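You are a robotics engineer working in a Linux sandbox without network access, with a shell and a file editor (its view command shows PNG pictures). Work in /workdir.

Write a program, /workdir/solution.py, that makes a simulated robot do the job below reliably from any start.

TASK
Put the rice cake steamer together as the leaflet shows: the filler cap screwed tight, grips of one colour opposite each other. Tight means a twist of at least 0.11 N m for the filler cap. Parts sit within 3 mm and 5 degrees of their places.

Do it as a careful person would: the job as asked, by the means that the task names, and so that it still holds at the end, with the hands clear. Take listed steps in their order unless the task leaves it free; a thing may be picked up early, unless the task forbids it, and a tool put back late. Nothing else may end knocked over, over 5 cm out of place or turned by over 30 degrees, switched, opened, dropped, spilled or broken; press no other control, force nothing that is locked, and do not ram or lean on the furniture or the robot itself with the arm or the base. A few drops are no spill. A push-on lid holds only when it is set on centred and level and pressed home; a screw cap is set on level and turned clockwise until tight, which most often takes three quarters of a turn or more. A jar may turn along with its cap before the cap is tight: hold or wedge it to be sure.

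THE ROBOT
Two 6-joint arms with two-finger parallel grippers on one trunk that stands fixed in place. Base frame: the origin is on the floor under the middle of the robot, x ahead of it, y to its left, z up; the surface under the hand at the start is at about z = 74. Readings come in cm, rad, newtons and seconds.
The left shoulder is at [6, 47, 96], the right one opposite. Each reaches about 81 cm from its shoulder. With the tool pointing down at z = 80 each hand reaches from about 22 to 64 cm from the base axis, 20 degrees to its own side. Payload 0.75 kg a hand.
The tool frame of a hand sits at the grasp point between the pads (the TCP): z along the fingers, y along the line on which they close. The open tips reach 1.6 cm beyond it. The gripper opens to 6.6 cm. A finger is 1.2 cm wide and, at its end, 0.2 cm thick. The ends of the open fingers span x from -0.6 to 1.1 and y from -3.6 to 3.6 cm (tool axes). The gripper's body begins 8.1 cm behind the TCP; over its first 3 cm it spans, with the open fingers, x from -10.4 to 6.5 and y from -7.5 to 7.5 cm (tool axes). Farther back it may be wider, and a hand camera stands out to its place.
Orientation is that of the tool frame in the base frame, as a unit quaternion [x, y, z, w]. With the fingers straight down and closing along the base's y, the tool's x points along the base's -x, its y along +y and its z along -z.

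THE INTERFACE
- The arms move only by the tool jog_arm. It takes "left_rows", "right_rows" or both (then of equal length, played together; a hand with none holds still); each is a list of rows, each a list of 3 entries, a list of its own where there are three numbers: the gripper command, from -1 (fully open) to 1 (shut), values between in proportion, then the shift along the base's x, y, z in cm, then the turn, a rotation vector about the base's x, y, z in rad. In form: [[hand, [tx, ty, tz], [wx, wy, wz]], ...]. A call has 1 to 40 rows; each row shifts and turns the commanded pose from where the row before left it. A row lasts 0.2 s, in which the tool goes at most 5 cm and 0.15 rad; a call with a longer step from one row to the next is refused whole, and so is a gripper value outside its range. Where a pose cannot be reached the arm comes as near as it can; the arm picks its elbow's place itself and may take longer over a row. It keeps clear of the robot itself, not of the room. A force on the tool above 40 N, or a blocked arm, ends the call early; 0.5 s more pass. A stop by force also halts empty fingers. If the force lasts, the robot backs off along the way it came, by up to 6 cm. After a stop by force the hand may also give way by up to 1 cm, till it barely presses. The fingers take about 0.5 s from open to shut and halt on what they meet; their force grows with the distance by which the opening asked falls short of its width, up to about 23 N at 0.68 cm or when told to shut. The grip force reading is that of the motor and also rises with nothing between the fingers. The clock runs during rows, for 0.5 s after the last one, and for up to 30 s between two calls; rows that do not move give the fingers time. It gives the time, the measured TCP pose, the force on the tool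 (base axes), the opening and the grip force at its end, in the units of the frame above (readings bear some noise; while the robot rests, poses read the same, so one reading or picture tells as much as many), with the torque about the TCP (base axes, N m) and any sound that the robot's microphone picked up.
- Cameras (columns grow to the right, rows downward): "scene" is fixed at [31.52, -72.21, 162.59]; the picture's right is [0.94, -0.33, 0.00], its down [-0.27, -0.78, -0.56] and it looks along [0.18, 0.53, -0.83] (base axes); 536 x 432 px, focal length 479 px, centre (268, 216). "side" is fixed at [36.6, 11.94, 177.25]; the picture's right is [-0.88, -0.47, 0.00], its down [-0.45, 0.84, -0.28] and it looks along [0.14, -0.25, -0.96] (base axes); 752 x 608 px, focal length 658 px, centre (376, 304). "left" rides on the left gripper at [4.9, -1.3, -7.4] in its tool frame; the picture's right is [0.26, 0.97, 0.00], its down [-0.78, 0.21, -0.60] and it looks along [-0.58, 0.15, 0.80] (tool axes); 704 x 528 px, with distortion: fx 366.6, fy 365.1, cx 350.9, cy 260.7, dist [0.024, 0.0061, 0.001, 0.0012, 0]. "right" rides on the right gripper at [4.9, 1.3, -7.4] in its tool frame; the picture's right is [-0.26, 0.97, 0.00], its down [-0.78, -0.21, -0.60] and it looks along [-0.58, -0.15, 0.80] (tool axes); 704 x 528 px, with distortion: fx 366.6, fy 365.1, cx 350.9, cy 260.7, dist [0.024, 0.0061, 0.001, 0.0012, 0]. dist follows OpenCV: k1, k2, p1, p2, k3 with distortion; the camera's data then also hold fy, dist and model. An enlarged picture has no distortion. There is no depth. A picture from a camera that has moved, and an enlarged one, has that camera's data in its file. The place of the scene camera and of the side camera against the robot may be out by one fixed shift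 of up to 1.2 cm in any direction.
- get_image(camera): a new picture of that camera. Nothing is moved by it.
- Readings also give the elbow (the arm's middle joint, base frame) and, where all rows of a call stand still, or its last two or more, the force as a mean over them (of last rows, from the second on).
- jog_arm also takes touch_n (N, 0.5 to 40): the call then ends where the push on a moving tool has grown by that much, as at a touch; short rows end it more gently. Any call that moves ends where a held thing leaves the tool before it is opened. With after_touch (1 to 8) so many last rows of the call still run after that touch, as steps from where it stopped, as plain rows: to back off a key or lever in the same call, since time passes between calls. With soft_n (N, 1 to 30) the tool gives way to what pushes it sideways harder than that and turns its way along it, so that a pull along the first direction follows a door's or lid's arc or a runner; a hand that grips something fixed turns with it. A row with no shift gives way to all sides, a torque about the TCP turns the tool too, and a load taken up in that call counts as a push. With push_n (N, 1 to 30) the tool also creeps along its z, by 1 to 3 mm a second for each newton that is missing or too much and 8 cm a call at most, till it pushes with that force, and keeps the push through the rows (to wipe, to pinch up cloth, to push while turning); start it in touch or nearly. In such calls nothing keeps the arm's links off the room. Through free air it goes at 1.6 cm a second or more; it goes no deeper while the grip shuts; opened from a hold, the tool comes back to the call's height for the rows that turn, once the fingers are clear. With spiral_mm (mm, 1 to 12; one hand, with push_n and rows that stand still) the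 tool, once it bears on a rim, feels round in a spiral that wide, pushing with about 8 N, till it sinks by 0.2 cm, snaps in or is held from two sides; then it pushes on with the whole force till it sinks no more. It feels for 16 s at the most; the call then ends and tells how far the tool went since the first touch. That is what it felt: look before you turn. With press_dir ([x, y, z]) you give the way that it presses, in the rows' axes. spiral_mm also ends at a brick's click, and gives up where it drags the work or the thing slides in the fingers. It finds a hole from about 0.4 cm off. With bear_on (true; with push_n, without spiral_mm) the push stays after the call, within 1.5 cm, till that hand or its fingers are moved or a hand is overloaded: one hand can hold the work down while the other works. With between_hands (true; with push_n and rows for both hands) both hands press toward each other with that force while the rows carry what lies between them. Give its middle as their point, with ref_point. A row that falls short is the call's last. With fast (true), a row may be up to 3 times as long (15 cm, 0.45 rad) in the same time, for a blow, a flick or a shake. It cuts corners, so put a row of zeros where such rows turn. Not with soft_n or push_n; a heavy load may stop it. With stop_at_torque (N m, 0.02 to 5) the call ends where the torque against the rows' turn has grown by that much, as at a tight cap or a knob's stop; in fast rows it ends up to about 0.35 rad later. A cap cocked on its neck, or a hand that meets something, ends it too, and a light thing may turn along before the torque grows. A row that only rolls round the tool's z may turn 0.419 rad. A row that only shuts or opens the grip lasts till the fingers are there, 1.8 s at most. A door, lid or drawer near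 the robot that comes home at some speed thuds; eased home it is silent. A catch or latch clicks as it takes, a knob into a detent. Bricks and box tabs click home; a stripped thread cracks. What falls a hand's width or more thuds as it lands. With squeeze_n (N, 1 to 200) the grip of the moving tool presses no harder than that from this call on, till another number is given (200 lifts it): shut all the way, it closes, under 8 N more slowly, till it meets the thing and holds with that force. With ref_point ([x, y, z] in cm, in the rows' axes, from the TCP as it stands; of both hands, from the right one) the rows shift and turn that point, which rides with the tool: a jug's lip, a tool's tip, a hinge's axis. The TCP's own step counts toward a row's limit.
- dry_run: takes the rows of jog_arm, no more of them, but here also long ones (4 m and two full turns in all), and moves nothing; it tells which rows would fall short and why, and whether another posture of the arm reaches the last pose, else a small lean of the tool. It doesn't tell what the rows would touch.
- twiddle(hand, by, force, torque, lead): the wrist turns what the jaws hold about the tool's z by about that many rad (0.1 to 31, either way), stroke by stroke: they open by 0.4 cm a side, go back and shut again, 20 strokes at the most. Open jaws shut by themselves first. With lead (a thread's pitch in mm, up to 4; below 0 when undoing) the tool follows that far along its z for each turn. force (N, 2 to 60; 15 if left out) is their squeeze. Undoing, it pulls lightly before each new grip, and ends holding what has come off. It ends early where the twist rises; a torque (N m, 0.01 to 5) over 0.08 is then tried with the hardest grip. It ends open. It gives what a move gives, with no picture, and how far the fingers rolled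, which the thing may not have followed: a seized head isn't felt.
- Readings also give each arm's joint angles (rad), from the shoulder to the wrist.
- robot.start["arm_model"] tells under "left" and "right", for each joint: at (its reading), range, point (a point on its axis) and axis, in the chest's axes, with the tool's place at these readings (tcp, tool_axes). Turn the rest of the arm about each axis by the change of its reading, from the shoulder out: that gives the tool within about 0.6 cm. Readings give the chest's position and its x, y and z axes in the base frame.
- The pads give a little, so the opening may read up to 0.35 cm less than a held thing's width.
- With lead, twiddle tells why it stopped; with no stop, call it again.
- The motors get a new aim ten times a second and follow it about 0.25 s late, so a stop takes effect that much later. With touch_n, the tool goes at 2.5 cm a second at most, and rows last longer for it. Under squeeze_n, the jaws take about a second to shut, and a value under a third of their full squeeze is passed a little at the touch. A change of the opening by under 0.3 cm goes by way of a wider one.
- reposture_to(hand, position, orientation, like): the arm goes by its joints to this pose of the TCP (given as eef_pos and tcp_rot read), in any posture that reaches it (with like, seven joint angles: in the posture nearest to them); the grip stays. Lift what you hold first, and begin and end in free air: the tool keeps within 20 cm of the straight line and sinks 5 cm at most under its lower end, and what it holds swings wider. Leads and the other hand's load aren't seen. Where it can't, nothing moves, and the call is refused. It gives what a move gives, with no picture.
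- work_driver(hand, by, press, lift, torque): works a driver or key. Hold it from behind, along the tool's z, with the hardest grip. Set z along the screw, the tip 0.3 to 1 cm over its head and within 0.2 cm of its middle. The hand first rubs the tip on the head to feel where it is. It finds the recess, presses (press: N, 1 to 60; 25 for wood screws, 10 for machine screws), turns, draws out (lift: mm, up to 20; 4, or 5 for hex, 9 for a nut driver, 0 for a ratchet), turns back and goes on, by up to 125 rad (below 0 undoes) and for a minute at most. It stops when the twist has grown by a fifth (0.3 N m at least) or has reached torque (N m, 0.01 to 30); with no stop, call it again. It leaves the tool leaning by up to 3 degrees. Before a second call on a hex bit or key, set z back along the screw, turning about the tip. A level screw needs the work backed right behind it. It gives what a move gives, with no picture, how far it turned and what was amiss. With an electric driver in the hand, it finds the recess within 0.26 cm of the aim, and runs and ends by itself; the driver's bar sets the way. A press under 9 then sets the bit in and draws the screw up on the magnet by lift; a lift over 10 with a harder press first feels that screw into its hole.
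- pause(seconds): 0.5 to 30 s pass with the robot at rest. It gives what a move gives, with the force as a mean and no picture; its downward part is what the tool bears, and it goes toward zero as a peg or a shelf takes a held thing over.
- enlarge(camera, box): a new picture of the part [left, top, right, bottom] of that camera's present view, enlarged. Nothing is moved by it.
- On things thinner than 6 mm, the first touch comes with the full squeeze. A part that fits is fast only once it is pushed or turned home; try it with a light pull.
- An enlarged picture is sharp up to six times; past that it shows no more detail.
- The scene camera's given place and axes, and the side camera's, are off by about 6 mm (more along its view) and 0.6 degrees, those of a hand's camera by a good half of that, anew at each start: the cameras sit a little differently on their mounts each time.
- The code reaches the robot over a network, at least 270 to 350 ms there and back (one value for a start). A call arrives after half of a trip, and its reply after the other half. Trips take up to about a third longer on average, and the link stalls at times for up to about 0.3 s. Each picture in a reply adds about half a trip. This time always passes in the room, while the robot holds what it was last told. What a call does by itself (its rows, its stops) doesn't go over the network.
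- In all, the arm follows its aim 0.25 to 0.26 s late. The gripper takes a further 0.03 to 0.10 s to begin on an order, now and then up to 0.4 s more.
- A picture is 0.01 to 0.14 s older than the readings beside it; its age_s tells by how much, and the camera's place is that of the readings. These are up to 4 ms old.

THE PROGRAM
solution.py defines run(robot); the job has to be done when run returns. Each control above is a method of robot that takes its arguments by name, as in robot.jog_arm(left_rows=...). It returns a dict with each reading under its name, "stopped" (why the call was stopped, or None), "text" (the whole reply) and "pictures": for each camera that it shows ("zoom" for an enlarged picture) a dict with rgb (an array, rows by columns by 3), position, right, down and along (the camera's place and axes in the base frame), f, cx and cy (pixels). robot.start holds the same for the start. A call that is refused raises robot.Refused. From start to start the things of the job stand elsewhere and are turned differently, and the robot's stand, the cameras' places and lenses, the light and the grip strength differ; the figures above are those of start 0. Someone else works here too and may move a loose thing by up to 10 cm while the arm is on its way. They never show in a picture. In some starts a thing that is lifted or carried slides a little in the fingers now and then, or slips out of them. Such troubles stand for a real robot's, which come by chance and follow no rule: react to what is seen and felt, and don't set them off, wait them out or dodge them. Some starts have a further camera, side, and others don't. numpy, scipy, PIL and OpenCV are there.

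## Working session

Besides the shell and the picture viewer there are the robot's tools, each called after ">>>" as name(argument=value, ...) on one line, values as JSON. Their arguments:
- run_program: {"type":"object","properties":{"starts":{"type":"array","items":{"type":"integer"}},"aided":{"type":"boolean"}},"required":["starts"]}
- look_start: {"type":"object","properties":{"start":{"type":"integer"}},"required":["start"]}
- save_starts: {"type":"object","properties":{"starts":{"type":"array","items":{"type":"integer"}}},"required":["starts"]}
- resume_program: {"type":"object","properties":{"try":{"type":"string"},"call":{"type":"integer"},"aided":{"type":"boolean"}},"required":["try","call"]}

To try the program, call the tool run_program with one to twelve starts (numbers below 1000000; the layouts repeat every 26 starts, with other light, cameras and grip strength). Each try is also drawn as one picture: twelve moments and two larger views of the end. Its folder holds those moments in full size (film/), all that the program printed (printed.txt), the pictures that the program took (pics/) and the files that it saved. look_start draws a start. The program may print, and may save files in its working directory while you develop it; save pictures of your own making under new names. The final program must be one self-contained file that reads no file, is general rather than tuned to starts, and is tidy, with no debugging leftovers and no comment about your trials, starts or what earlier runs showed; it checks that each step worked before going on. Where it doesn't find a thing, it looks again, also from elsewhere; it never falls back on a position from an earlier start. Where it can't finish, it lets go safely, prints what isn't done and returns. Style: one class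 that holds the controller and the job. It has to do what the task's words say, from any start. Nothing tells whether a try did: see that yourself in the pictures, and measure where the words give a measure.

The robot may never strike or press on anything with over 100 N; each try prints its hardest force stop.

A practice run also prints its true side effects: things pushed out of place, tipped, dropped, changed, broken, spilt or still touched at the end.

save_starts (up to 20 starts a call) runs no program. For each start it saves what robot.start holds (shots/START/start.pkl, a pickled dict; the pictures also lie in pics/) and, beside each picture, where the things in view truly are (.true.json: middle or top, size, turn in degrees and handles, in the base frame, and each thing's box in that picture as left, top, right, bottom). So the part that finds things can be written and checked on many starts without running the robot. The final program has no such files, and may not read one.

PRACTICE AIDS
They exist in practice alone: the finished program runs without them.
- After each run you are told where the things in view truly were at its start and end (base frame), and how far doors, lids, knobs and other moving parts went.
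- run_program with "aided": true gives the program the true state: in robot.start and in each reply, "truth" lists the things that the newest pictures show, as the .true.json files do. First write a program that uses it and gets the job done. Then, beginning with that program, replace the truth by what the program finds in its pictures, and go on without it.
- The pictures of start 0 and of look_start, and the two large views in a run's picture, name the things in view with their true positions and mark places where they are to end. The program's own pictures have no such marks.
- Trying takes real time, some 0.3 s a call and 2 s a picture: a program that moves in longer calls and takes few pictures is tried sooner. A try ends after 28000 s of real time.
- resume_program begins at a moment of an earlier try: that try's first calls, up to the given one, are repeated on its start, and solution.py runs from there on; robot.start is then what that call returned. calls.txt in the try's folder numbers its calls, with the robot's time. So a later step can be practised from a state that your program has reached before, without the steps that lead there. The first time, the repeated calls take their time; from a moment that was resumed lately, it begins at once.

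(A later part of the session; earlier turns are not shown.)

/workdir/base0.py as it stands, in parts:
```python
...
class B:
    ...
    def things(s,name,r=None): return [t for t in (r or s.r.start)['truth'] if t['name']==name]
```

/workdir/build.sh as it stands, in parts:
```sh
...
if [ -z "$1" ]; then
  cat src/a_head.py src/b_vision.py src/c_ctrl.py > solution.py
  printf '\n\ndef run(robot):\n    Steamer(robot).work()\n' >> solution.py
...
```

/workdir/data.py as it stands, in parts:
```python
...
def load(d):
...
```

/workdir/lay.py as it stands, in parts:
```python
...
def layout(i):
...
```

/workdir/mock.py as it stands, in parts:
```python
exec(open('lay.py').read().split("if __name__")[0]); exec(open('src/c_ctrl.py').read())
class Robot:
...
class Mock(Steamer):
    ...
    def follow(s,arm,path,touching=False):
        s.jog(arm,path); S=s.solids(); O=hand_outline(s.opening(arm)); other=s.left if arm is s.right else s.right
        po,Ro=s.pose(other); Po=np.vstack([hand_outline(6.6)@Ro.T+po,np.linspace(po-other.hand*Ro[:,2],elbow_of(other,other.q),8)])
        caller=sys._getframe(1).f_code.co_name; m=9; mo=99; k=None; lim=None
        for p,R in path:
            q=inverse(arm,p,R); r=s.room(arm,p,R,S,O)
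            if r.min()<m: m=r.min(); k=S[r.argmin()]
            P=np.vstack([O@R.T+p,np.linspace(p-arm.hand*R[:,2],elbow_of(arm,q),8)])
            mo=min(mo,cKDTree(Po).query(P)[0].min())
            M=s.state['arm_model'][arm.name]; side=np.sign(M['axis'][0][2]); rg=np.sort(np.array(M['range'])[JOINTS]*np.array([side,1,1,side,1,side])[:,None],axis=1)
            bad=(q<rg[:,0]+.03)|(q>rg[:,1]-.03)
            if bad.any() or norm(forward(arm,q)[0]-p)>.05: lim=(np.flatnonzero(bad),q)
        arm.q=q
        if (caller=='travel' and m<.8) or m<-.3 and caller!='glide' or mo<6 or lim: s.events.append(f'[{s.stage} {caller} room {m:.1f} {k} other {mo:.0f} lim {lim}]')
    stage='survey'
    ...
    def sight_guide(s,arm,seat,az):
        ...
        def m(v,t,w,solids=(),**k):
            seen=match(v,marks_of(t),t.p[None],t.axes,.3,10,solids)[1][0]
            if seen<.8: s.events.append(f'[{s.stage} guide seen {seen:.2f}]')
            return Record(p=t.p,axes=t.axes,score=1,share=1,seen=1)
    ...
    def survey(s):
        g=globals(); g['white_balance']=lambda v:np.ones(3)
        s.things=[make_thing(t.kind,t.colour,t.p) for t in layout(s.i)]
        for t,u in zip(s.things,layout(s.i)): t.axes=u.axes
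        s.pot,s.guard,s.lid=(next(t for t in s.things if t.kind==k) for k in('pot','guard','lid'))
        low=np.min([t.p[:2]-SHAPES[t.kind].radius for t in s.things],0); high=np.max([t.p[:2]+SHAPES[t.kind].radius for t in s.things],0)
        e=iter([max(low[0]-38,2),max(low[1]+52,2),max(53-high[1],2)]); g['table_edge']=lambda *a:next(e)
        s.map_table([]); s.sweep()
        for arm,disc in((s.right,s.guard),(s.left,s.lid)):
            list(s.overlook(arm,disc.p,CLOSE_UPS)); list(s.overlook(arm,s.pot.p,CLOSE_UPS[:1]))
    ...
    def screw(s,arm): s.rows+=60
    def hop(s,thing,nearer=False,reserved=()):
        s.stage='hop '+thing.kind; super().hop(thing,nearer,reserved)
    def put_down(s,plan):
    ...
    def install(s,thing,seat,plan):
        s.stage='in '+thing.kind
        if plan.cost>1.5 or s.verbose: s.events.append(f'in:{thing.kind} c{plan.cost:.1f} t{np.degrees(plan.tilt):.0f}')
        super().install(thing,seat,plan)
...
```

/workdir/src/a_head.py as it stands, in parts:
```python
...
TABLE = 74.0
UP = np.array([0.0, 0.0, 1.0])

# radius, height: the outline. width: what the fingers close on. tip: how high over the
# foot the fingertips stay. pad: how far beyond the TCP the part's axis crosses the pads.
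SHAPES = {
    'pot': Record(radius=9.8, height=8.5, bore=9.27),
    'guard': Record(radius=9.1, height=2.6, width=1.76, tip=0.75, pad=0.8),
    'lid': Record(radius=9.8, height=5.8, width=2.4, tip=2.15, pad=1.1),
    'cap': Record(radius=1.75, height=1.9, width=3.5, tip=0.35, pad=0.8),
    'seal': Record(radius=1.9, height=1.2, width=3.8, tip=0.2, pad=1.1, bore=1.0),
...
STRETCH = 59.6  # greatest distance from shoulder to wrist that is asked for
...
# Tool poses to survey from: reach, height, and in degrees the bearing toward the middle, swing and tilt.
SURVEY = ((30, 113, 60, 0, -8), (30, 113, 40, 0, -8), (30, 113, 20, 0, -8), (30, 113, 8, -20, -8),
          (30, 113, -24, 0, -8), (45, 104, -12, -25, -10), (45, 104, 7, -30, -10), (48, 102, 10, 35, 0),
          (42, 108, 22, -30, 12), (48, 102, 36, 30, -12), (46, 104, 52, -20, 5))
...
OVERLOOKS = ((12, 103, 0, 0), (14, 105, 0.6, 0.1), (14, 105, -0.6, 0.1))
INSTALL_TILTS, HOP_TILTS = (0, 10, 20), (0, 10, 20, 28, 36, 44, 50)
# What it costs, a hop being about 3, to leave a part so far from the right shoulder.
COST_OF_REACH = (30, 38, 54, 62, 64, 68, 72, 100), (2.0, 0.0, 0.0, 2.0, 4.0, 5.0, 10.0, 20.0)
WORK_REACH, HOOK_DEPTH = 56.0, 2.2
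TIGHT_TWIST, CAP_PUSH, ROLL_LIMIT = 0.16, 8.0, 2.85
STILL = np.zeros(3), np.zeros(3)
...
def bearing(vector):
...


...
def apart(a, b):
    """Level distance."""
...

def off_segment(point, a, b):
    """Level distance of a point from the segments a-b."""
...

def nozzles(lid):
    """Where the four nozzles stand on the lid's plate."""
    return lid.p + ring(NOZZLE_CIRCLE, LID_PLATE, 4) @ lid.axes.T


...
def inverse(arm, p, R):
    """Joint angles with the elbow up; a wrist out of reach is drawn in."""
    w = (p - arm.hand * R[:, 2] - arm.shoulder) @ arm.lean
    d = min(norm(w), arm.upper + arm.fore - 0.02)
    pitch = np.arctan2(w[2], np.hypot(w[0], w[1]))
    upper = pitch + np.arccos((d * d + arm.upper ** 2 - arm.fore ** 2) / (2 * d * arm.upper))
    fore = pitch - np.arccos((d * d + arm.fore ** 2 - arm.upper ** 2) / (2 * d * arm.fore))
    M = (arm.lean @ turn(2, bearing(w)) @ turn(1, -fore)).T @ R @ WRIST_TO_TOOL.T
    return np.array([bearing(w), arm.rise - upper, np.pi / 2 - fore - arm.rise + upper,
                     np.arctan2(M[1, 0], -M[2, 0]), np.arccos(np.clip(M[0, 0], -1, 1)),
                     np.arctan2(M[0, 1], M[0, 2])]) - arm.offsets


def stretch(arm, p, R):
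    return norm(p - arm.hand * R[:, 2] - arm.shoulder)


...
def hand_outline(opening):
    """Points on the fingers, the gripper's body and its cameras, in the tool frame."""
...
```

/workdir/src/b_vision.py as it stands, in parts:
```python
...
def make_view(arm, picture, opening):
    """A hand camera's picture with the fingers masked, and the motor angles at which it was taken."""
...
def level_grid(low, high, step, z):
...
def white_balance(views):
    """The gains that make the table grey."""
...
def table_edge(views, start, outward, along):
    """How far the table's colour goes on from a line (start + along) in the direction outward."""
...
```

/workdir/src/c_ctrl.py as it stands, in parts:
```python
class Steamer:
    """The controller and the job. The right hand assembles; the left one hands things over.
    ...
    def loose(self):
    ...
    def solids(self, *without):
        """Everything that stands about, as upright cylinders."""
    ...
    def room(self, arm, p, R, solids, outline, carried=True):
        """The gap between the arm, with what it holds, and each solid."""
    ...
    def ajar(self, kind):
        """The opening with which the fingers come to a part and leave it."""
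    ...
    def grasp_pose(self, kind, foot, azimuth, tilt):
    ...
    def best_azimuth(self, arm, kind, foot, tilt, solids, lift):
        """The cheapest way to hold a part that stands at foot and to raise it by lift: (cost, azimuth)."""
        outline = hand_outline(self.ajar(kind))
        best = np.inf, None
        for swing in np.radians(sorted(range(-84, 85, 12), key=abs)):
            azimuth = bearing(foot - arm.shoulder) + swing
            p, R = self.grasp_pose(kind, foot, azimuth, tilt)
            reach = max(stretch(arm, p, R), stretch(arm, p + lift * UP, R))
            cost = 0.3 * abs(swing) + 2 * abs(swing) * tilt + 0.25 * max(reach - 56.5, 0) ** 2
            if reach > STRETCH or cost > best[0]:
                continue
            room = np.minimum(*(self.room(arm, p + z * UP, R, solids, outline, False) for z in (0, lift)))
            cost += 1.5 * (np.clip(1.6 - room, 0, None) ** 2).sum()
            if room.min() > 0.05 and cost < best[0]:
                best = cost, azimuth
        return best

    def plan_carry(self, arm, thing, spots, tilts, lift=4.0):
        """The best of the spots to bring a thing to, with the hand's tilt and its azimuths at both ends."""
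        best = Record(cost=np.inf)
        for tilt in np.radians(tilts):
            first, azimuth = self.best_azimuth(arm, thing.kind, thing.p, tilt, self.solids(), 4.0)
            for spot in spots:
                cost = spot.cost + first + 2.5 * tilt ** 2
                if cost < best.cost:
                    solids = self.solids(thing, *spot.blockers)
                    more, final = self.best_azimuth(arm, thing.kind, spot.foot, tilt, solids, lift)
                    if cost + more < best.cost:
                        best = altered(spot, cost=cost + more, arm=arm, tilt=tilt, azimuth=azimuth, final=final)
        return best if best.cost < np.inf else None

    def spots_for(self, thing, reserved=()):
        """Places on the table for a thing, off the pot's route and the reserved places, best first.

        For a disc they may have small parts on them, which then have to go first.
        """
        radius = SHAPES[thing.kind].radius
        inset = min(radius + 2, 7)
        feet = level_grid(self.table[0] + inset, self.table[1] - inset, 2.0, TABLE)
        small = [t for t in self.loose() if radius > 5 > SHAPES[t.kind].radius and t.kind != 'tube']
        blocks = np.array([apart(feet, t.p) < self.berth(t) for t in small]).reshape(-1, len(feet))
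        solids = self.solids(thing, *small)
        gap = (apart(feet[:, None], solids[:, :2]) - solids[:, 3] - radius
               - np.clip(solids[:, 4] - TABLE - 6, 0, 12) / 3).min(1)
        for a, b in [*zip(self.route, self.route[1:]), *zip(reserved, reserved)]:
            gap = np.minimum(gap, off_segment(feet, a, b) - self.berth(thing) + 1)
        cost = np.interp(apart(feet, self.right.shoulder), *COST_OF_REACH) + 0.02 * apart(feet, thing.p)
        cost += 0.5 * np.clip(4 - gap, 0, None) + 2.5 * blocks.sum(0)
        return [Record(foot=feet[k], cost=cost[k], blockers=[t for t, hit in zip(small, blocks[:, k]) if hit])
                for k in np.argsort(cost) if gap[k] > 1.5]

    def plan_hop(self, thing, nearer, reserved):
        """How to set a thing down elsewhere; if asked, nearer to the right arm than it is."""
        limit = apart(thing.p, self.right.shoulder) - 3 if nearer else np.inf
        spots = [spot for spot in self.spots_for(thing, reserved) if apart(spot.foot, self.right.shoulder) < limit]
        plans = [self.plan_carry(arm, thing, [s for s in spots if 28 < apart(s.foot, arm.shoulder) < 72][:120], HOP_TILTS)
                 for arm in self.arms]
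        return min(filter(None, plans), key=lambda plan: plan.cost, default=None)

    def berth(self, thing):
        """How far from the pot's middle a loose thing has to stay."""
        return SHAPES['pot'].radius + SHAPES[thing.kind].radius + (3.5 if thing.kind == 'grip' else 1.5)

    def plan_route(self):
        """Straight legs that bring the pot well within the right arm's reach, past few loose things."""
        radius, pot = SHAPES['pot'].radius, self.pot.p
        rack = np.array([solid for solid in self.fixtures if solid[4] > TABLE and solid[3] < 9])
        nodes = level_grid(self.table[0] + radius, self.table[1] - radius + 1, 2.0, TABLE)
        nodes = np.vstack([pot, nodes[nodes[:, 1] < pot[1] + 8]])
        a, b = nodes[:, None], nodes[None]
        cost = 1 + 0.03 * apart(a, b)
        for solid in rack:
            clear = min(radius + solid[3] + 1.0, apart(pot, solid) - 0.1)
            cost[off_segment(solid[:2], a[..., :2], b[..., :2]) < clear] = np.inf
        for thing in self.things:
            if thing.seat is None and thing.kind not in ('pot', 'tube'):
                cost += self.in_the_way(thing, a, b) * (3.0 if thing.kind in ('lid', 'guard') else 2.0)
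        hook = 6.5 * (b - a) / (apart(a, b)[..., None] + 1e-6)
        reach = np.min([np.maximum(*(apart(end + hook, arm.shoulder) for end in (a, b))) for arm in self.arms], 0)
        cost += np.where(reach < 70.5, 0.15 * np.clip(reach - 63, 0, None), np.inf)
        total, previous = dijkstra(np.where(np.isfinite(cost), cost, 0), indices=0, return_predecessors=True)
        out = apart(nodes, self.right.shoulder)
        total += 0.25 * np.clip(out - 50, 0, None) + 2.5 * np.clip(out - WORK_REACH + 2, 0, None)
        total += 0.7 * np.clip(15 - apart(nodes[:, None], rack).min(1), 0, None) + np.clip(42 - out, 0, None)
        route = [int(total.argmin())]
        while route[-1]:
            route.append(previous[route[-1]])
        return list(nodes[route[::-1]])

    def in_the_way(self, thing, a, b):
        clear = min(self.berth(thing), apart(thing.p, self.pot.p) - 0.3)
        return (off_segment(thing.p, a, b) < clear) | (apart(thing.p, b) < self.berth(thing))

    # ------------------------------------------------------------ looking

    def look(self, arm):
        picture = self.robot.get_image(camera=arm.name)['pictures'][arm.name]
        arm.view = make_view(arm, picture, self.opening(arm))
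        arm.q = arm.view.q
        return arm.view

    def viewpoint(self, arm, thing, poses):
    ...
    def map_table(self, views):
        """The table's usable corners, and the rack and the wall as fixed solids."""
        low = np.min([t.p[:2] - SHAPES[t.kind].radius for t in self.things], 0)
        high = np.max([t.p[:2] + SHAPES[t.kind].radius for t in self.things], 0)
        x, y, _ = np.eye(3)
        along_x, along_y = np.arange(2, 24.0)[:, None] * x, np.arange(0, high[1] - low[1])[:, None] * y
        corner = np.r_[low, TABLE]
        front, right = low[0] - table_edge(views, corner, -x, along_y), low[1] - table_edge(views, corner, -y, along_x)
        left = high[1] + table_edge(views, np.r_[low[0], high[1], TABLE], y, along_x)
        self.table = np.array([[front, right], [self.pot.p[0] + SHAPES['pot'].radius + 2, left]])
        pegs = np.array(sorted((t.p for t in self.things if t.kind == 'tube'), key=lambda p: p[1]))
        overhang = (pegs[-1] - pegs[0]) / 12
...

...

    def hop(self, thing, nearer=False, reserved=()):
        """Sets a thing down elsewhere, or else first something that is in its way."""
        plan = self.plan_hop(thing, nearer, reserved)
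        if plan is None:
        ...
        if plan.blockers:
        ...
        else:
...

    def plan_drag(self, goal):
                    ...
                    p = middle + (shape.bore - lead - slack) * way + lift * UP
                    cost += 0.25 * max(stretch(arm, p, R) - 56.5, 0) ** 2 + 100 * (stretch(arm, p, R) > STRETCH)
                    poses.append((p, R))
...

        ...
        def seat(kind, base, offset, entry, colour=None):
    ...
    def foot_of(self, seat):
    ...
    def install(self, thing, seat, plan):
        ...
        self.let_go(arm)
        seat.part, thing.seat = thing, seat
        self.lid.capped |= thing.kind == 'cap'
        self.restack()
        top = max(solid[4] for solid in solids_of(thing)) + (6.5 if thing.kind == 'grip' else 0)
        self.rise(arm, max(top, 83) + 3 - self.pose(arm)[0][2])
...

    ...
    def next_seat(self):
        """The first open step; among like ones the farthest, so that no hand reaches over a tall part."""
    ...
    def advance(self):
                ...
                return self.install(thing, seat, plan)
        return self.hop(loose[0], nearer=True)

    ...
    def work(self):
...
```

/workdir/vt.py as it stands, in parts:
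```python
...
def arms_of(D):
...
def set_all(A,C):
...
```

```bash
cd /workdir && python - <<'EOF'
s=open('src/a_head.py').read()
s=s.replace('''    return np.array([bearing(w), arm.rise - upper, np.pi / 2 - fore - arm.rise + upper,
                     np.arctan2(M[1, 0], -M[2, 0]), np.arccos(np.clip(M[0, 0], -1, 1)),
                     np.arctan2(M[0, 1], M[0, 2])]) - arm.offsets
''','''    way = -1 if M[2, 0] > 0 else 1
    return np.array([bearing(w), arm.rise - upper, np.pi / 2 - fore - arm.rise + upper,
                     np.arctan2(way * M[1, 0], -way * M[2, 0]), way * np.arccos(np.clip(M[0, 0], -1, 1)),
                     np.arctan2(way * M[0, 1], way * M[0, 2])]) - arm.offsets
''')
s=s.replace('''def stretch(arm, p, R):
    return norm(p - arm.hand * R[:, 2] - arm.shoulder)
''','''def strain(arm, p, R):
    """A cost that grows as the arm nears its full stretch or its limits, or its wrist gets straight."""
    stretch, q = norm(p - arm.hand * R[:, 2] - arm.shoulder), inverse(arm, p, R)
    if stretch > STRETCH or q[1] > SHOULDER_LIMIT or not 0.2 < q[4] < WRIST_LIMIT:
        return np.inf
    return 0.25 * max(stretch - 56.5, 0) ** 2 + 3 * max(0.45 - q[4], 0)
''')
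s=s.replace("INSTALL_TILTS, HOP_TILTS = (0, 10, 20),","INSTALL_TILTS, HOP_TILTS = (0, 10, 20, 28),")
s=s.replace("WORK_REACH, HOOK_DEPTH = 56.0, 2.2","GUARD_REACH, WORK_REACH, HOOK_DEPTH = 60.0, 55.0, 2.2")
s=s.replace("TIGHT_TWIST, CAP_PUSH, ROLL_LIMIT = 0.16, 8.0, 2.85","SHOULDER_LIMIT, WRIST_LIMIT, ROLL_LIMIT = 1.2, 2.1, 2.85\nTIGHT_TWIST, CAP_PUSH = 0.16, 8.0")
s=s.replace("SURVEY = ((30, 113, 60, 0, -8), (30, 113, 40, 0, -8), (30, 113, 20, 0, -8), (30, 113, 8, -20, -8),\n          (30, 113, -24, 0, -8),","SURVEY = ((30, 113, 60, 0, -8), (30, 113, 40, 0, -8), (30, 113, 20, 0, -8), (30, 113, 8, -20, -8),\n          (30, 113, -24, 0, -8),")
open('src/a_head.py','w').write(s)
s=open('src/c_ctrl.py').read()
s=s.replace('''            reach = max(stretch(arm, p, R), stretch(arm, p + lift * UP, R))
            cost = 0.3 * abs(swing) + 2 * abs(swing) * tilt + 0.25 * max(reach - 56.5, 0) ** 2
            if reach > STRETCH or cost > best[0]:
''','''            cost = abs(swing) * (0.3 + 2 * tilt) + max(strain(arm, p, R), strain(arm, p + lift * UP, R))
            if cost >= best[0]:
''')
s=s.replace("cost += 0.25 * max(stretch(arm, p, R) - 56.5, 0) ** 2 + 100 * (stretch(arm, p, R) > STRETCH)","cost += min(strain(arm, p, R), 100)")
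s=s.replace("spot.cost + first + 2.5 * tilt ** 2","spot.cost + first + 4 * tilt ** 2")
s=s.replace('''    def plan_hop(self, thing, nearer, reserved):
        """How to set a thing down elsewhere; if asked, nearer to the right arm than it is."""
        limit = apart(thing.p, self.right.shoulder) - 3 if nearer else np.inf
        spots = [spot for spot in self.spots_for(thing, reserved) if apart(spot.foot, self.right.shoulder) < limit]
''','''    def plan_hop(self, thing, reserved):
        """How to set a thing down elsewhere, by either arm."""
        spots = [spot for spot in self.spots_for(thing, reserved) if apart(spot.foot, thing.p) > 4]
''')
s=s.replace("def hop(self, thing, nearer=False, reserved=()):","def hop(self, thing, reserved=()):").replace("self.plan_hop(thing, nearer, reserved)","self.plan_hop(thing, reserved)").replace("self.hop(loose[0], nearer=True)","self.hop(loose[0])")
a=s.index("    def plan_route("); b=s.index("    def in_the_way(")
s=s[:a]+'''    def plan_route(self):
        """Straight legs that bring the pot within the right arm's reach, past few loose things.

        Until the guard is in, the pot only has to come near enough for that. Then it
        goes to where the work is done, off the middle, where the hands pass things on.
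        """
        radius, pot = SHAPES['pot'].radius, self.pot.p
        rack = np.array([solid for solid in self.fixtures if solid[4] > TABLE and solid[3] < 9])
        nodes = level_grid(self.table[0] + radius - 1, self.table[1] - radius + 1, 2.0, TABLE)
        nodes = np.vstack([pot, nodes[nodes[:, 1] < pot[1] + 8]])
        a, b = nodes[:, None], nodes[None]
        cost = 1 + 0.03 * apart(a, b)
        for solid in rack:
            clear = min(radius + solid[3] + 1.0, apart(pot, solid) - 0.1)
            cost[off_segment(solid[:2], a[..., :2], b[..., :2]) < clear] = np.inf
        for thing in self.loose():
            if thing.kind != 'tube':
                cost += self.in_the_way(thing, a, b) * (4.0 if thing.kind in ('lid', 'guard') else 2.0)
        hook = 6.5 * (b - a) / (apart(a, b)[..., None] + 1e-6)
        reach = np.min([np.maximum(*(apart(end + hook, arm.shoulder) for end in (a, b))) for arm in self.arms], 0)
        cost += np.where(reach < 70.5, 0.15 * np.clip(reach - 63, 0, None), np.inf)
        total, previous = dijkstra(np.where(np.isfinite(cost), cost, 0), indices=0, return_predecessors=True)
        out = apart(nodes, self.right.shoulder)
        beyond = out - (WORK_REACH if self.guard.seat else GUARD_REACH)
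        total += np.interp(beyond, (-20, -10, -5, 0, 3, 40), (10, 0, 0, 1, 8, 100))
        if self.guard.seat:
            total += 0.5 * np.clip(15 - apart(nodes[:, None], rack).min(1), 0, None)
            total += 0.5 * np.clip(28 - apart(nodes, MIDDLE), 0, None)
        route = [int(total.argmin())]
        while route[-1]:
            route.append(previous[route[-1]])
        return list(nodes[route[::-1]])

'''+s[b:]
s=s.replace('''        seat.part, thing.seat = thing, seat
''','''        seat.part, thing.seat = thing, seat
        if thing is self.guard:
            self.route = []
''')
open('src/c_ctrl.py','w').write(s)
s=open('src/a_head.py').read()
s=s.replace("UP = np.array([0.0, 0.0, 1.0])\n","UP = np.array([0.0, 0.0, 1.0])\nMIDDLE = np.array([46.0, 0.0, TABLE])  # both hands reach here\n")
open('src/a_head.py','w').write(s)
s=open('mock.py').read()
s=s.replace("def hop(s,thing,nearer=False,reserved=()):","def hop(s,thing,reserved=()):").replace("super().hop(thing,nearer,reserved)","assert s.hops<30,s.events; super().hop(thing,reserved)")
s=s.replace("if plan.cost>1.5 or s.verbose: s.events.append(f'in:{thing.kind} c{plan.cost:.1f} t{np.degrees(plan.tilt):.0f}')","if plan.cost>6 or plan.tilt>.4 or thing.kind in('lid','guard'): s.events.append(f'IN:{thing.kind}/c{plan.cost:.0f}t{np.degrees(plan.tilt):.0f}')")
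open('mock.py','w').write(s)
EOF
cat > mk.sh <<'EOF'
export OMP_NUM_THREADS=1 OPENBLAS_NUM_THREADS=1
(python mock.py $(seq 0 12) > tmp/mk0.txt 2>&1 & python mock.py $(seq 13 25) > tmp/mk1.txt 2>&1; wait); cat tmp/mk0.txt tmp/mk1.txt > tmp/mk.txt
EOF
time bash mk.sh; sed 's/ cpu [0-9]* rows [0-9]* calls [0-9]* pics [0-9]*//' tmp/mk.txt | cut -c1-700
```

```text
== 0 hops 7 left 0 r:POT(65,-18)>(63,-30)c0.1 r:guard(75,-48)>(62,-52)t36 IN:guard/c4t10 r:POT(63,-30)>(59,-38)c0.0 r:grip(50,-1)>(60,-55)t20 r:seal(43,-1)>(57,-19)t10 [hop cap travel room 0.8 [ 47.5 -55.3  -9.    1.4  87.2] other 45 lim None] r:cap(43,-13)>(54,-55)t0 l:lid(67,6)>(44,-8)t50 IN:lid/c2t0 IN:seal/c7t28 l:grip(42,21)>(40,-1)t10 l:grip(55,22)>(40,-5)t20
== 1 hops 7 left 0 IN:guard/c3t10 r:POT(59,-20)>(57,-28)c0.0 l:seal(46,1)>(40,2)t10 r:grip(48,-5)>(56,-45)t10 l:lid(65,7)>(53,-4)t44 IN:lid/c3t20 l:seal(48,12)>(40,-3)t10 l:grip(43,11)>(40,-5)t20 IN:grip/c6t20 [in grip guide seen 0.77] l:grip(48,35)>(40,-1)t10 l:grip(61,32)>(40,-5)t20
== 2 hops 7 left 0 r:POT(59,-7)>(55,-14)c0.1 IN:guard/c4t28 r:seal(58,-27)>(58,-45)t0 r:POT(55,-14)>(55,-28)c0.0 r:seal(42,-10)>(38,-27)t0 r:grip(38,0)>(56,-53)t0 l:lid(58,16)>(42,-5)t20 IN:lid/c2t0 l:seal(37,17)>(32,-1)t0 l:grip(52,47)>(36,-3)t28 l:grip(46,34)>(32,-1)t0
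Cannot go on: the seal is out of reach
== 3 hops 3 left 10 r:seal(47,-18)>(34,-8)t0 r:POT(58,-1)>(49,-13)c3.2 IN:guard/c3t0 r:POT(49,-13)>(55,-31)c0.0 r:cap(39,-3)>(48,-48)t0 l:lid(65,39)>(47,-4)t28 IN:lid/c2t10
== 4 hops 13 left 0 r:seal(42,0)>(56,-28)t10 r:seal(41,-8)>(54,-36)t0 l:POT(63,7)>(46,-3)c0.4 r:guard(69,-19)>(65,-44)t36 IN:guard/c3t10 r:POT(46,-3)>(56,-7)c0.7 r:cap(52,-21)>(39,-6)t0 r:seal(56,-28)>(42,-48)t0 r:seal(54,-36)>(40,1)t10 r:POT(56,-7)>(56,-43)c0.1 l:lid(65,46)>(53,-1)t28 IN:lid/c3t28 l:seal(45,29)>(40,-2)t10 l:seal(47,42)>(40,-2)t10 l:grip(40,18)>(40,-2)t10 [in grip guide seen 0.76] l:grip(54,28)>(40,-6)t20 l:grip(68,27)>(39,-6)t28 l:grip(48,51)>(40,-6)t20
== 5 hops 7 left 0 r:POT(57,-8)>(52,-17)c1.1 IN:guard/c3t0 r:seal(65,-30)>(59,-44)t20 r:POT(52,-17)>(56,-27)c0.0 r:seal(41,-9)>(51,-44)t0 r:grip(40,4)>(55,-52)t20 l:lid(60,16)>(42,-3)t20 IN:lid/c2t0 l:grip(41,23)>(33,0)t0 l:grip(49,41)>(33,0)t0 l:grip(51,34)>(33,0)t0
== 6 hops 9 left 0 r:seal(39,-11)>(50,-44)t0 r:seal(41,-5)>(58,-46)t0 l:POT(57,-1)>(47,-11)c2.1 IN:guard/c3t0 r:POT(47,-11)>(53,-31)c0.0 r:seal(41,2)>(34,-14)t10 l:lid(61,23)>(47,-5)t28 IN:lid/c2t10 IN:seal/c8t28 [hop seal travel room 0.6 [ 55. 553.  -9. 500. 200.] other 70 lim None] l:seal(41,45)>(34,-2)t0 l:grip(39,20)>(34,-2)t0 l:grip(59,40)>(34,-2)t0 l:grip(49,46)>(34,-2)t20 l:grip(46,17)>(34,-2)t0
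== 7 hops 9 left 0 IN:guard/c4t20 r:POT(56,-17)>(54,-28)c0.0 r:seal(41,-2)>(55,-47)t0 r:grip(50,0)>(59,-55)t20 r:seal(40,-11)>(39,-33)t0 l:lid(70,24)>(43,-8)t36 IN:lid/c2t0 l:cap(39,5)>(39,-3)t10 l:seal(43,11)>(39,-3)t10 l:grip(45,19)>(39,-5)t20 l:grip(51,38)>(39,-3)t10 l:grip(63,1)>(41,-15)t50
== 8 hops 13 left 0 l:grip(51,18)>(37,1)t0 l:seal(37,21)>(37,-12)t28 r:grip(37,1)>(37,-26)t10 l:grip(44,29)>(37,31)t0 l:cap(45,5)>(37,1)t0 r:guard(69,-10)>(40,14)t50 l:POT(67,13)>(58,4)c0.4 r:POT(58,4)>(64,-29)c2.5 r:POT(64,-29)>(58,-35)c0.0 r:cap(37,1)>(41,-34)t10 l:guard(40,14)>(41,8)t0 IN:guard/c4t28 l:lid(70,47)>(41,10)t20 IN:lid/c3t28 l:seal(64,28)>(37,-8)t20 l:grip(37,31)>(37,-4)t10 IN:grip/c6t20 l:grip(45,51)>(37,-4)t10 l:grip(52,30)>(37,-4)t10
== 9 hops 9 left 0 r:cap(43,-14)>(34,-20)t0 r:POT(60,-3)>(49,-13)c0.1 IN:guard/c3t0 r:POT(49,-13)>(57,-17)c0.2 r:POT(57,-17)>(57,-39)c0.0 r:seal(37,-7)>(48,-16)t0 r:seal(44,0)>(54,-22)t10 l:lid(61,27)>(37,-2)t10 IN:lid/c2t0 IN:seal/c6t28 l:seal(34,18)>(34,-2)t0 l:grip(46,33)>(34,-2)t0 l:grip(43,16)>(34,-2)t0 l:grip(56,41)>(34,-2)t0 l:grip(44,49)>(44,-12)t44
== 10 hops 5 left 0 IN:guard/c4t10 r:POT(56,-14)>(56,-39)c0.0 r:seal(42,-7)>(34,-11)t0 l:lid(56,8)>(49,-6)t36 IN:lid/c2t10 l:grip(36,18)>(34,-1)t0 l:grip(48,32)>(33,-1)t0 l:grip(46,25)>(33,-1)t0
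== 11 hops 11 left 0 r:seal(47,-19)>(41,-24)t0 r:POT(63,-8)>(54,-13)c0.1 IN:guard/c4t20 [hop cap travel room 0.8 [ 49.2 -34.6  -9.    1.4  87.2] other 58 lim None] r:cap(49,-27)>(59,-42)t0 r:seal(60,-25)>(59,-34)t10 r:seal(41,-24)>(59,-50)t0 r:POT(54,-13)>(52,-19)c0.0 r:seal(46,4)>(41,-30)t28 [hop grip glide room 4.1 [46.2  22.2  -9.    1.85 79.5 ] other 26 lim (array([1]), array([ 0.99,  1.19,  0.65, -0.  ,  0.53,  0.  ]))] r:grip(45,14)>(41,-38)t44 r:seal(44,-4)>(41,-52)t0 l:lid(67,18)>(44,3)t28 IN:lid/c3t20 l:grip(46,22)>(41,-6)t20 IN:grip/c7t20 [in grip guide seen 0.77] l:grip(52,38)>(41,-6)t20 l:grip(46,28)>(41,-6)t20
== 12 hops 8 left 0 r:grip(47,-15)>(38,-4)t0 r:POT(63,-13)>(51,-17)c0.0 IN:guard/c3t10 r:grip(47,4)>(58,-38)t28 r:grip(38,13)>(38,-26)t36 r:grip(38,-4)>(54,-46)t0 l:lid(65,12)>(41,2)t28 IN:lid/c3t20 r:cap(72,-32)>(58,-56)t28 IN:seal/c14t10 l:seal(47,17)>(38,-4)t10 IN:grip/c6t20 l:grip(52,25)>(38,-2)t10
Traceback (most recent call last):
  File "/workdir/mock.py", line 83, in <module>
    m.work(); print(f'== {i} cpu {time.time()-t:.0f} rows {m.rows} calls {m.calls} pics {m.pics} hops {m.hops} left {sum(not x.part for x in m.seats)}',' '.join(m.events),flush=True)
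    ~~~~~~^^
  File "<string>", line 758, in work
  File "<string>", line 736, in advance
  File "/workdir/mock.py", line 68, in hop
    s.stage='hop '+thing.kind; assert s.hops<30,s.events; super().hop(thing,reserved)
                                      ^^^^^^^^^
AssertionError: ['r:seal(47,-6)>(59,-40)t10', 'r:seal(62,-9)>(59,-48)t28', 'r:seal(40,-8)>(45,-46)t0', 'l:POT(61,5)>(50,-7)c1.3', 'IN:guard/c4t20', 'r:POT(50,-7)>(52,-9)c0.1', 'r:POT(52,-9)>(56,-15)c0.1', 'r:POT(56,-15)>(60,-25)c0.0', 'l:lid(64,30)>(50,-3)t28', 'IN:lid/c3t20', 'r:cap(39,3)>(39,-6)t10', 'r:cap(39,-6)>(43,-8)t0', 'r:cap(43,-8)>(39,-6)t0', 'r:cap(39,-6)>(43,-8)t0', 'r:cap(43,-8)>(39,-6)t0', 'r:cap(39,-6)>(43,-8)t0', 'r:cap(43,-8)>(39,-6)t0', 'r:cap(39,-6)>(43,-8)t0', 'r:cap(43,-8)>(39,-6)t0', 'r:cap(39,-6)>(43,-8)t0', 'r:cap(43,-8)>(39,-6)t0', 'r:cap(39,-6)>(43,-8)t0', 'r:cap(43,-8)>(39,-6)t0', 'r:cap(39,-6)>(43,-8)t0', 'r:cap(43,-8)>(39,-6)t0', 'r:cap(39,-6)>(43,-8)t0', 'r:cap
real	2m51.585s
user	3m1.690s
sys	0m1.453s
```

```bash
cd /workdir && cat > t2.py <<'EOF'
import sys; exec(open('mock.py').read().split("if __name__=='__main__':\n    for i in map")[0])
m=Mock(3); m.work()
print(m.events, m.table, m.right.hand, m.right.upper,m.right.fore)
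seat=m.next_seat(); f=m.foot_of(seat); print(f,m.lid.p,apart(f,m.right.shoulder),np.degrees(bearing(f-m.lid.p)-bearing(f-m.right.shoulder)))
for t in m.loose(): print(t.kind,t.p)
S=m.solids(); O=hand_outline(m.ajar('seal'))
for tilt in np.radians([0,10,20,28]):
    for sw in range(-84,85,24):
        p,R=m.grasp_pose('seal',f,bearing(f-m.right.shoulder)+np.radians(sw),tilt)
        r=m.room(m.right,p,R,S,O,False); print('%d/%d: %.1f %.1f %.2f %s'%(np.degrees(tilt),sw,strain(m.right,p,R),strain(m.right,p+6*UP,R),r.min(),S[r.argmin()][3]),end=' | ')
    print()
EOF
python t2.py
```

```text
Cannot go on: the seal is out of reach
['r:seal(47,-18)>(34,-8)t0', 'r:POT(58,-1)>(49,-13)c3.2', 'IN:guard/c3t0', 'r:POT(49,-13)>(55,-31)c0.0', 'r:cap(39,-3)>(48,-48)t0', 'l:lid(65,39)>(47,-4)t28', 'IN:lid/c2t10'] [[ 30.4 -52. ]
 [ 69.9  53. ]] 19.971301910491462 30.588602452547583 29.99701818514634
[ 56.52 -36.85  82.83] [ 55.2 -31.2  81.5] 51.52267540978296 -88.15464839096866
tube [ 38.9 -28.5  75.2]
grip [34.9  3.9 74. ]
seal [ 65.7 -19.2  74. ]
tube [ 38.4 -34.5  75.2]
grip [37.8 11.9 74. ]
tube [ 37.8 -40.5  75.2]
grip [48.7 47.4 74. ]
seal [44.7 27.4 74. ]
tube [ 37.3 -46.5  75.2]
grip [45.5 20.8 74. ]
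0/-84: 0.0 0.0 0.20 9.8 | 0/-60: 0.0 0.0 0.20 9.8 | 0/-36: 0.0 0.0 0.20 9.8 | 0/-12: 0.0 0.0 -0.06 1.75 | 0/12: 0.0 0.0 0.04 1.75 | 0/36: 0.0 0.0 0.20 9.8 | 0/60: 0.0 0.0 0.20 9.8 | 0/84: 0.0 0.0 0.20 9.8 | 
10/-84: 0.0 0.0 0.20 9.8 | 10/-60: 0.0 0.0 0.20 9.8 | 10/-36: 0.0 0.0 0.20 9.8 | 10/-12: 0.0 0.0 -0.08 1.75 | 10/12: 0.0 0.0 0.14 1.75 | 10/36: 0.0 0.0 0.20 9.8 | 10/60: 0.0 0.0 0.20 9.8 | 10/84: 0.0 0.0 0.20 9.8 | 
20/-84: 0.0 0.0 0.20 9.8 | 20/-60: 0.0 0.0 0.20 9.8 | 20/-36: 0.0 0.0 0.12 1.75 | 20/-12: 0.0 0.0 -0.05 1.75 | 20/12: 0.0 0.0 0.20 9.8 | 20/36: 0.0 0.0 0.20 9.8 | 20/60: 0.0 0.0 0.20 9.8 | 20/84: 0.0 0.0 0.20 9.8 | 
28/-84: 0.0 0.0 0.20 9.8 | 28/-60: 0.0 0.0 0.20 9.8 | 28/-36: 0.0 0.0 -0.20 1.75 | 28/-12: 0.0 0.0 -0.01 1.75 | 28/12: 0.0 0.0 0.20 9.8 | 28/36: 0.0 0.0 0.20 9.8 | 28/60: 0.0 0.0 0.20 9.8 | 28/84: 0.0 0.0 0.20 9.8 | 
```

```bash
cd /workdir && cat > t3.py <<'EOF'
exec(open('lay.py').read().split("if __name__")[0]); exec(open('src/c_ctrl.py').read())
C=pickle.load(open('tmp/cal2.pkl','rb'))
for d in SUR:
    D=load(d); A=arms_of(D); set_all(A,C[d]); i=int(d.split('start')[1])%26
    V=[make_view(A[p['hand']],p['pic'],p['opening']) for p in D['pics']]
    for a in A.values(): a.balance=white_balance([v for v in V if v.arm is a])
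    s=Record(things=layout(i)); s.pot=[t for t in s.things if t.kind=='pot'][0]
    Steamer.map_table(s,V[:21]); T=np.array([t.p for t in s.things]); tubes=np.mean([t.p for t in s.things if t.kind=='tube'],0)
    print(i,len(V),s.table.ravel(),'parts x',T[:,0].min(),'y',T[:,1].min(),T[:,1].max(),'pot',s.pot.p[:2],'rack',tubes[:2])
EOF
python t3.py
```

```text
0 31 [ 38.6  -81.1   77.5   49.75] parts x 41.0 y -55.3 22.4 pot [ 65.7 -18.4] rack [ 46.   -46.45]
1 31 [ 35.7  -80.4   71.6   49.95] parts x 40.6 y -55.4 35.1 pot [ 59.8 -20.3] rack [ 44.55 -46.48]
2 31 [ 30.55 -75.4   70.9   55.05] parts x 32.8 y -55.5 47.2 pot [59.1 -7.9] rack [ 44.02 -46.62]
4 31 [ 35.65 -60.5   75.    69.8 ] parts x 40.0 y -36.1 51.1 pot [63.2  7.7] rack [ 42.4 -27.1]
5 31 [ 30.4  -75.7   69.4   55.05] parts x 33.3 y -48.2 41.2 pot [57.6 -8.6] rack [ 40.75 -39.27]
7 31 [ 35.55 -80.1   68.3   50.35] parts x 39.8 y -59.7 38.5 pot [ 56.5 -17.8] rack [ 46.15 -50.7 ]
8 31 [ 35.5 -64.   79.1  80. ] parts x 37.9 y -23.1 51.0 pot [67.3 13.6] rack [ 47.7 -14.2]
10 31 [ 30.65 -80.8   68.5   49.95] parts x 33.9 y -52.4 32.1 pot [ 56.7 -14.4] rack [ 39.3  -43.77]
11 31 [ 40.7  -87.    75.1   55.05] parts x 44.6 y -52.6 38.7 pot [63.3 -8.3] rack [ 49.65 -43.6 ]
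12 31 [ 35.85 -80.8   74.9   50.15] parts x 38.7 y -57.2 25.8 pot [ 63.1 -13.3] rack [ 44.08 -47.9 ]
```

```bash
cd /workdir && python - <<'EOF'
s=open('src/c_ctrl.py').read()
a=s.index("    def berth("); b=s.index("    def plan_route(")
s=s[:a]+s[b:]
a=s.index("    def in_the_way("); b=s.index("    # ------------------------------------------------------------ looking")
s=s[:a]+'''    def in_the_way(self, thing, a, b, place=None):
        """Whether a thing hinders the pot on a leg from a to b, or could not be reached behind it."""
        place = thing.p if place is None else place
        out = apart(place, self.right.shoulder)[..., None]
        hand = place + (self.right.shoulder - place) * np.clip(out - 55, 0, 10) / out
        passing = np.minimum(berth(thing), apart(place, self.pot.p) - 0.3)
        return (off_segment(place, a, b) < passing) | (off_segment(b, place, hand) < berth(thing))

'''+s[b:]
s=s.replace('''        for a, b in [*zip(self.route, self.route[1:]), *zip(reserved, reserved)]:
            gap = np.minimum(gap, off_segment(feet, a, b) - self.berth(thing) + 1)
''','''        for a, b in [*zip(self.route, self.route[1:] or self.route), *zip(reserved, reserved)]:
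            gap[self.in_the_way(thing, a, b, feet) | (off_segment(feet, a, b) < berth(thing) + 0.7)] = 0
''').replace("self.berth(","berth(")
s=s.replace("total += np.interp(beyond, (-20, -10, -5, 0, 3, 40), (10, 0, 0, 1, 8, 100))","total += np.interp(beyond, (-20, -10, -5, 0, 2, 3, 40), (10, 0, 0, 1, 5, 30, 100))")
s=s.replace('''        front, right = low[0] - table_edge(views, corner, -x, along_y), low[1] - table_edge(views, corner, -y, along_x)
''','''        front = low[0] - min(table_edge(views, corner, -x, along_y), 8)
        right = low[1] - min(table_edge(views, corner, -y, along_x), 18)
''')
open('src/c_ctrl.py','w').write(s)
s=open('src/a_head.py').read()
s=s.replace('''def nozzles(lid):''','''def berth(thing):
    """How far a loose thing has to stay from the middle of the pot or of a disc."""
    return SHAPES['pot'].radius + SHAPES[thing.kind].radius + (3.5 if thing.kind == 'grip' else 1.5)


def nozzles(lid):''')
open('src/a_head.py','w').write(s)
s=open('mock.py').read()
s=s.replace("e=iter([max(low[0]-38,2),max(low[1]+52,2),max(53-high[1],2)])","ry=np.mean([t.p[1] for t in s.things if t.kind=='tube']); e=iter([1,25,max(ry+97-high[1],4)])")
s=s.replace("assert s.hops<30,s.events; ","assert s.hops<22; ").replace("        m.work(); print","        try: m.work()\n        except AssertionError: pass\n        print")
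s=s.replace("if (caller=='travel' and m<.8)","if (caller=='travel' and m<.6 and k[3]<99)").replace("if seen<.8:","if seen<.7:").replace("+.03)|(q>rg[:,1]-.03)","+.01)|(q>rg[:,1]-.01)")
open('mock.py','w').write(s)
EOF
time bash mk.sh; sed 's/ cpu [0-9]* rows [0-9]* calls [0-9]* pics [0-9]*//; s/l:\(grip\|seal\)([0-9]*,[0-9]*)>([0-9]*,-\?[0-9]*)t[012]\?0/l/g' tmp/mk.txt | cut -c1-520
```

```text
== 0 hops 7 left 0 r:seal(50,-24)>(56,-37)t0 r:POT(65,-18)>(58,-22)c0.0 r:guard(75,-48)>(63,-50)t36 IN:guard/c3t10 r:POT(58,-22)>(60,-24)c0.1 r:seal(56,-37)>(58,-49)t0 r:POT(60,-24)>(58,-34)c0.0 r:grip(50,-1)>(49,-19)t20 l:lid(67,6)>(57,-2)t50 IN:lid/c4t28 IN:seal/c7t28 IN:grip/c7t20 l l
== 1 hops 8 left 0 IN:guard/c3t10 r:POT(59,-20)>(58,-30)c0.0 r:grip(48,-5)>(55,-47)t10 r:seal(43,-16)>(55,-57)t0 r:seal(40,-6)>(41,-65)t0 l:lid(65,7)>(44,-12)t44 IN:lid/c2t0 l l l l
== 2 hops 7 left 0 r:POT(59,-7)>(56,-14)c0.1 IN:guard/c4t28 r:seal(58,-27)>(57,-43)t0 r:POT(56,-14)>(54,-28)c0.0 r:grip(35,8)>(57,-51)t20 r:grip(38,0)>(37,-27)t0 l:lid(58,16)>(37,2)t10 IN:lid/c2t10 l l l:grip(52,47)>(35,-3)t28
== 3 hops 5 left 0 r:seal(47,-18)>(35,-10)t0 r:POT(58,-1)>(50,-11)c0.1 IN:guard/c3t10 r:POT(50,-11)>(56,-39)c0.0 l:lid(65,39)>(52,-6)t36 IN:lid/c3t20 IN:seal/c6t28 l IN:grip/c4t28 l l
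== 4 hops 14 left 0 r:seal(42,0)>(55,-29)t10 r:seal(41,-8)>(53,-37)t0 l:POT(63,7)>(45,-2)c0.5 r:guard(69,-19)>(62,-48)t36 IN:guard/c3t10 r:POT(45,-2)>(57,-8)c0.7 r:cap(52,-21)>(40,-7)t0 r:seal(55,-29)>(43,-51)t0 r:seal(53,-37)>(41,-45)t0 r:POT(57,-8)>(55,-44)c0.1 r:cap(40,-7)>(52,-21)t0 l:lid(65,46)>(44,1)t10 IN:lid/c3t20 l l l l l:grip(68,27)>(43,-7)t28 l
== 5 hops 6 left 0 r:POT(57,-8)>(53,-19)c0.8 IN:guard/c3t0 r:seal(65,-30)>(58,-46)t20 r:POT(53,-19)>(57,-31)c0.0 r:seal(41,-9)>(34,-4)t0 l:lid(60,16)>(47,-9)t36 IN:lid/c2t0 l l l
== 6 hops 7 left 0 r:seal(41,-5)>(45,-21)t0 r:POT(57,-1)>(52,-8)c0.1 IN:guard/c3t10 r:POT(52,-8)>(60,-18)c0.1 r:POT(60,-18)>(54,-36)c0.0 l:lid(61,23)>(52,-4)t36 IN:lid/c3t20 l l l l l
== 7 hops 9 left 0 [survey travel room -3.8 [ 55.  546.3  -9.  500.  200. ] other 66 lim None] [survey travel room -3.8 [ 55.  546.3  -9.  500.  200. ] other 72 lim (array([4]), array([-0.09,  0.44,  0.64, -0.1 ,  2.21, -0.54]))] [survey travel room -2.8 [ 55.  546.3  -9.  500.  200. ] other 70 lim None] [survey travel room -3.7 [ 55.  546.3  -9.  500.  200. ] other 41 lim None] [survey travel room -3.1 [ 55.  546.3  -9.  500.  200. ] other 62 lim None] IN:guard/c4t20 [in guard travel room -3.7 [ 55.  546.3  -9.  5
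Cannot go on: the guard is out of reach
== 8 hops 1 left 15 l
== 9 hops 9 left 0 r:cap(43,-14)>(39,-16)t0 r:POT(60,-3)>(52,-11)c0.1 IN:guard/c3t10 r:POT(52,-11)>(58,-23)c0.0 r:POT(58,-23)>(56,-43)c0.0 r:seal(37,-7)>(47,-14)t0 r:seal(44,0)>(53,-20)t10 l:lid(61,27)>(38,-3)t10 IN:lid/c2t0 IN:seal/c6t28 l l l l l
== 10 hops 4 left 0 IN:guard/c4t10 r:POT(56,-14)>(55,-41)c0.0 l:lid(56,8)>(54,1)t28 IN:lid/c4t28 l l l
== 11 hops 22 left 14 r:seal(47,-19)>(59,-54)t0 r:POT(63,-8)>(54,-13)c0.1 IN:guard/c4t20 r:cap(49,-27)>(59,-40)t0 r:seal(60,-25)>(57,-62)t10 r:POT(54,-13)>(52,-19)c0.0 l:lid(67,18)>(60,10)t28 l:lid(60,10)>(62,15)t28 l:lid(62,15)>(60,11)t28 l:lid(60,11)>(62,14)t28 l:lid(62,14)>(60,10)t28 l:lid(60,10)>(62,14)t28 l:lid(62,14)>(60,11)t28 l:lid(60,11)>(62,15)t28 l:lid(62,15)>(60,11)t28 l:lid(60,11)>(62,14)t28 l:lid(62,14)>(60,11)t28 l:lid(60,11)>(62,15)t28 l:lid(62,15)>(60,10)t28 l:lid(60,10)>(62,15)t28 l:lid(62,15)>(60
== 12 hops 8 left 0 [survey travel room -1.0 [ 55.  549.1  -9.  500.  200. ] other 66 lim None] [survey travel room -1.0 [ 55.  549.1  -9.  500.  200. ] other 71 lim (array([4]), array([-0.09,  0.44,  0.64, -0.1 ,  2.21, -0.54]))] [survey travel room -0.9 [ 55.  549.1  -9.  500.  200. ] other 41 lim None] [hop grip travel room -0.9 [ 55.  549.1  -9.  500.  200. ] other 38 lim None] r:grip(47,-15)>(39,-6)t0 r:POT(63,-13)>(52,-17)c0.0 IN:guard/c3t10 r:grip(47,4)>(59,-40)t28 r:grip(38,13)>(59,-48)t36 r:grip(39,-6)>(53
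== 13 hops 10 left 0 r:seal(47,-6)>(58,-40)t10 r:seal(62,-9)>(60,-48)t28 r:seal(40,-8)>(44,-44)t0 l:POT(61,5)>(51,-7)c3.0 IN:guard/c4t20 r:POT(51,-7)>(55,-13)c0.1 r:POT(55,-13)>(59,-23)c0.0 r:cap(39,3)>(52,-46)t10 l:lid(64,30)>(47,-3)t28 IN:lid/c2t10 IN:seal/c6t20 l IN:tube/c4t28 l IN:grip/c12t28 l l l
== 14 hops 8 left 0 r:POT(64,-23)>(59,-29)c0.4 r:guard(76,-51)>(53,-71)t36 IN:guard/c3t0 r:grip(42,1)>(58,-46)t10 r:cap(45,-8)>(55,-54)t0 l:lid(62,5)>(43,-7)t36 IN:lid/c2t0 IN:seal/c7t20 l l l l
== 15 hops 8 left 0 r:seal(46,-12)>(53,-31)t0 r:POT(59,3)>(52,-11)c1.7 IN:guard/c4t20 r:seal(50,-24)>(45,-47)t0 r:seal(53,-31)>(54,-51)t0 r:POT(52,-11)>(54,-37)c0.0 l:lid(67,34)>(51,1)t20 IN:lid/c3t28 l l l l
Cannot go on: the guard is out of reach
== 16 hops 1 left 15 l
== 17 hops 8 left 0 l:POT(62,5)>(57,0)c0.6 r:POT(57,0)>(53,-19)c0.6 IN:guard/c4t20 r:POT(53,-19)>(53,-31)c0.0 r:seal(43,3)>(58,-50)t20 l:lid(63,40)>(47,3)t10 IN:lid/c4t28 l:cap(41,22)>(36,0)t0 IN:seal/c7t28 l l l l l:grip(70,23)>(44,-8)t36
== 18 hops 10 left 0 l:POT(59,19)>(55,8)c0.3 r:guard(68,-15)>(37,-35)t36 r:POT(55,8)>(59,-34)c100.0 IN:guard/c3t0 r:POT(59,-34)>(53,-34)c0.0 l:lid(55,41)>(57,-1)t36 IN:lid/c5t28 l l l l l:grip(70,38)>(34,-12)t28 l l l
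== 19 hops 8 left 0 r:cap(47,-23)>(52,-56)t0 r:POT(65,-14)>(53,-23)c0.5 IN:guard/c3t0 r:POT(53,-23)>(57,-29)c0.0 r:grip(42,-7)>(55,-46)t0 r:seal(49,-6)>(43,-24)t10 r:seal(46,2)>(57,-64)t20 l:lid(66,11)>(50,-4)t36 IN:lid/c3t10 IN:seal/c6t28 IN:tube/c3t28 l IN:grip/c7t20 l l
== 20 hops 6 left 0 [survey travel room -3.0 [ 55.  547.1  -9.  500.  200. ] other 66 lim None] [survey travel room -3.0 [ 55.  547.1  -9.  500.  200. ] other 72 lim (array([4]), array([-0.09,  0.44,  0.64, -0.1 ,  2.21, -0.54]))] [survey travel room -2.0 [ 55.  547.1  -9.  500.  200. ] other 70 lim None] [survey travel room -2.9 [ 55.  547.1  -9.  500.  200. ] other 41 lim None] [survey travel room -2.1 [ 55.  547.1  -9.  500.  200. ] other 55 lim None] r:POT(62,-14)>(59,-19)c0.0 [drag travel room -2.9 [ 55.  547.
== 21 hops 22 left 14 r:cap(46,-4)>(40,-12)t10 r:seal(45,4)>(58,-35)t20 l:POT(59,5)>(45,1)c0.2 IN:guard/c5t28 l:lid(65,40)>(63,33)t10 l:lid(63,33)>(61,37)t10 l:lid(61,37)>(63,33)t10 l:lid(63,33)>(61,37)t10 l:lid(61,37)>(63,33)t10 l:lid(63,33)>(61,37)t10 l:lid(61,37)>(63,33)t10 l:lid(63,33)>(61,37)t10 l:lid(61,37)>(63,33)t10 l:lid(63,33)>(61,37)t10 l:lid(61,37)>(63,33)t10 l:lid(63,33)>(61,37)t10 l:lid(61,37)>(63,33)t10 l:lid(63,33)>(61,37)t10 l:lid(61,37)>(63,33)t10 l:lid(63,33)>(61,37)t10 l:lid(61,37)>(63,33)t10 l:
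== 22 hops 7 left 0 r:guard(66,-37)>(56,-64)t20 r:POT(64,-15)>(60,-42)c0.1 IN:guard/c3t0 r:seal(45,-9)>(39,-27)t0 r:grip(46,3)>(55,-25)t20 l:lid(66,7)>(50,-6)t50 IN:lid/c3t10 IN:seal/c6t28 l l l
== 23 hops 9 left 0 r:cap(51,-25)>(57,-60)t0 r:seal(52,-14)>(45,-62)t0 r:POT(68,-18)>(56,-21)c0.1 IN:guard/c4t20 r:seal(49,6)>(51,-68)t36 r:seal(47,-5)>(59,-40)t10 l:lid(67,14)>(48,2)t36 IN:lid/c3t28 IN:tube/c3t28 l IN:grip/c9t28 l l l:grip(77,35)>(45,-8)t44
== 24 hops 8 left 0 r:seal(39,-13)>(33,-1)t0 r:POT(56,-2)>(46,-9)c0.1 IN:guard/c3t0 r:POT(46,-9)>(54,-33)c0.0 l:lid(62,39)>(46,-6)t28 IN:lid/c2t0 l l l l l l
== 25 hops 5 left 0 r:POT(60,-15)>(57,-20)c0.0 IN:guard/c3t10 r:POT(57,-20)>(59,-32)c0.0 l:lid(61,16)>(55,-2)t36 IN:lid/c3t28 l IN:tube/c2t28 l IN:grip/c7t20 l l
real	2m33.956s
user	5m0.727s
sys	0m2.481s
```

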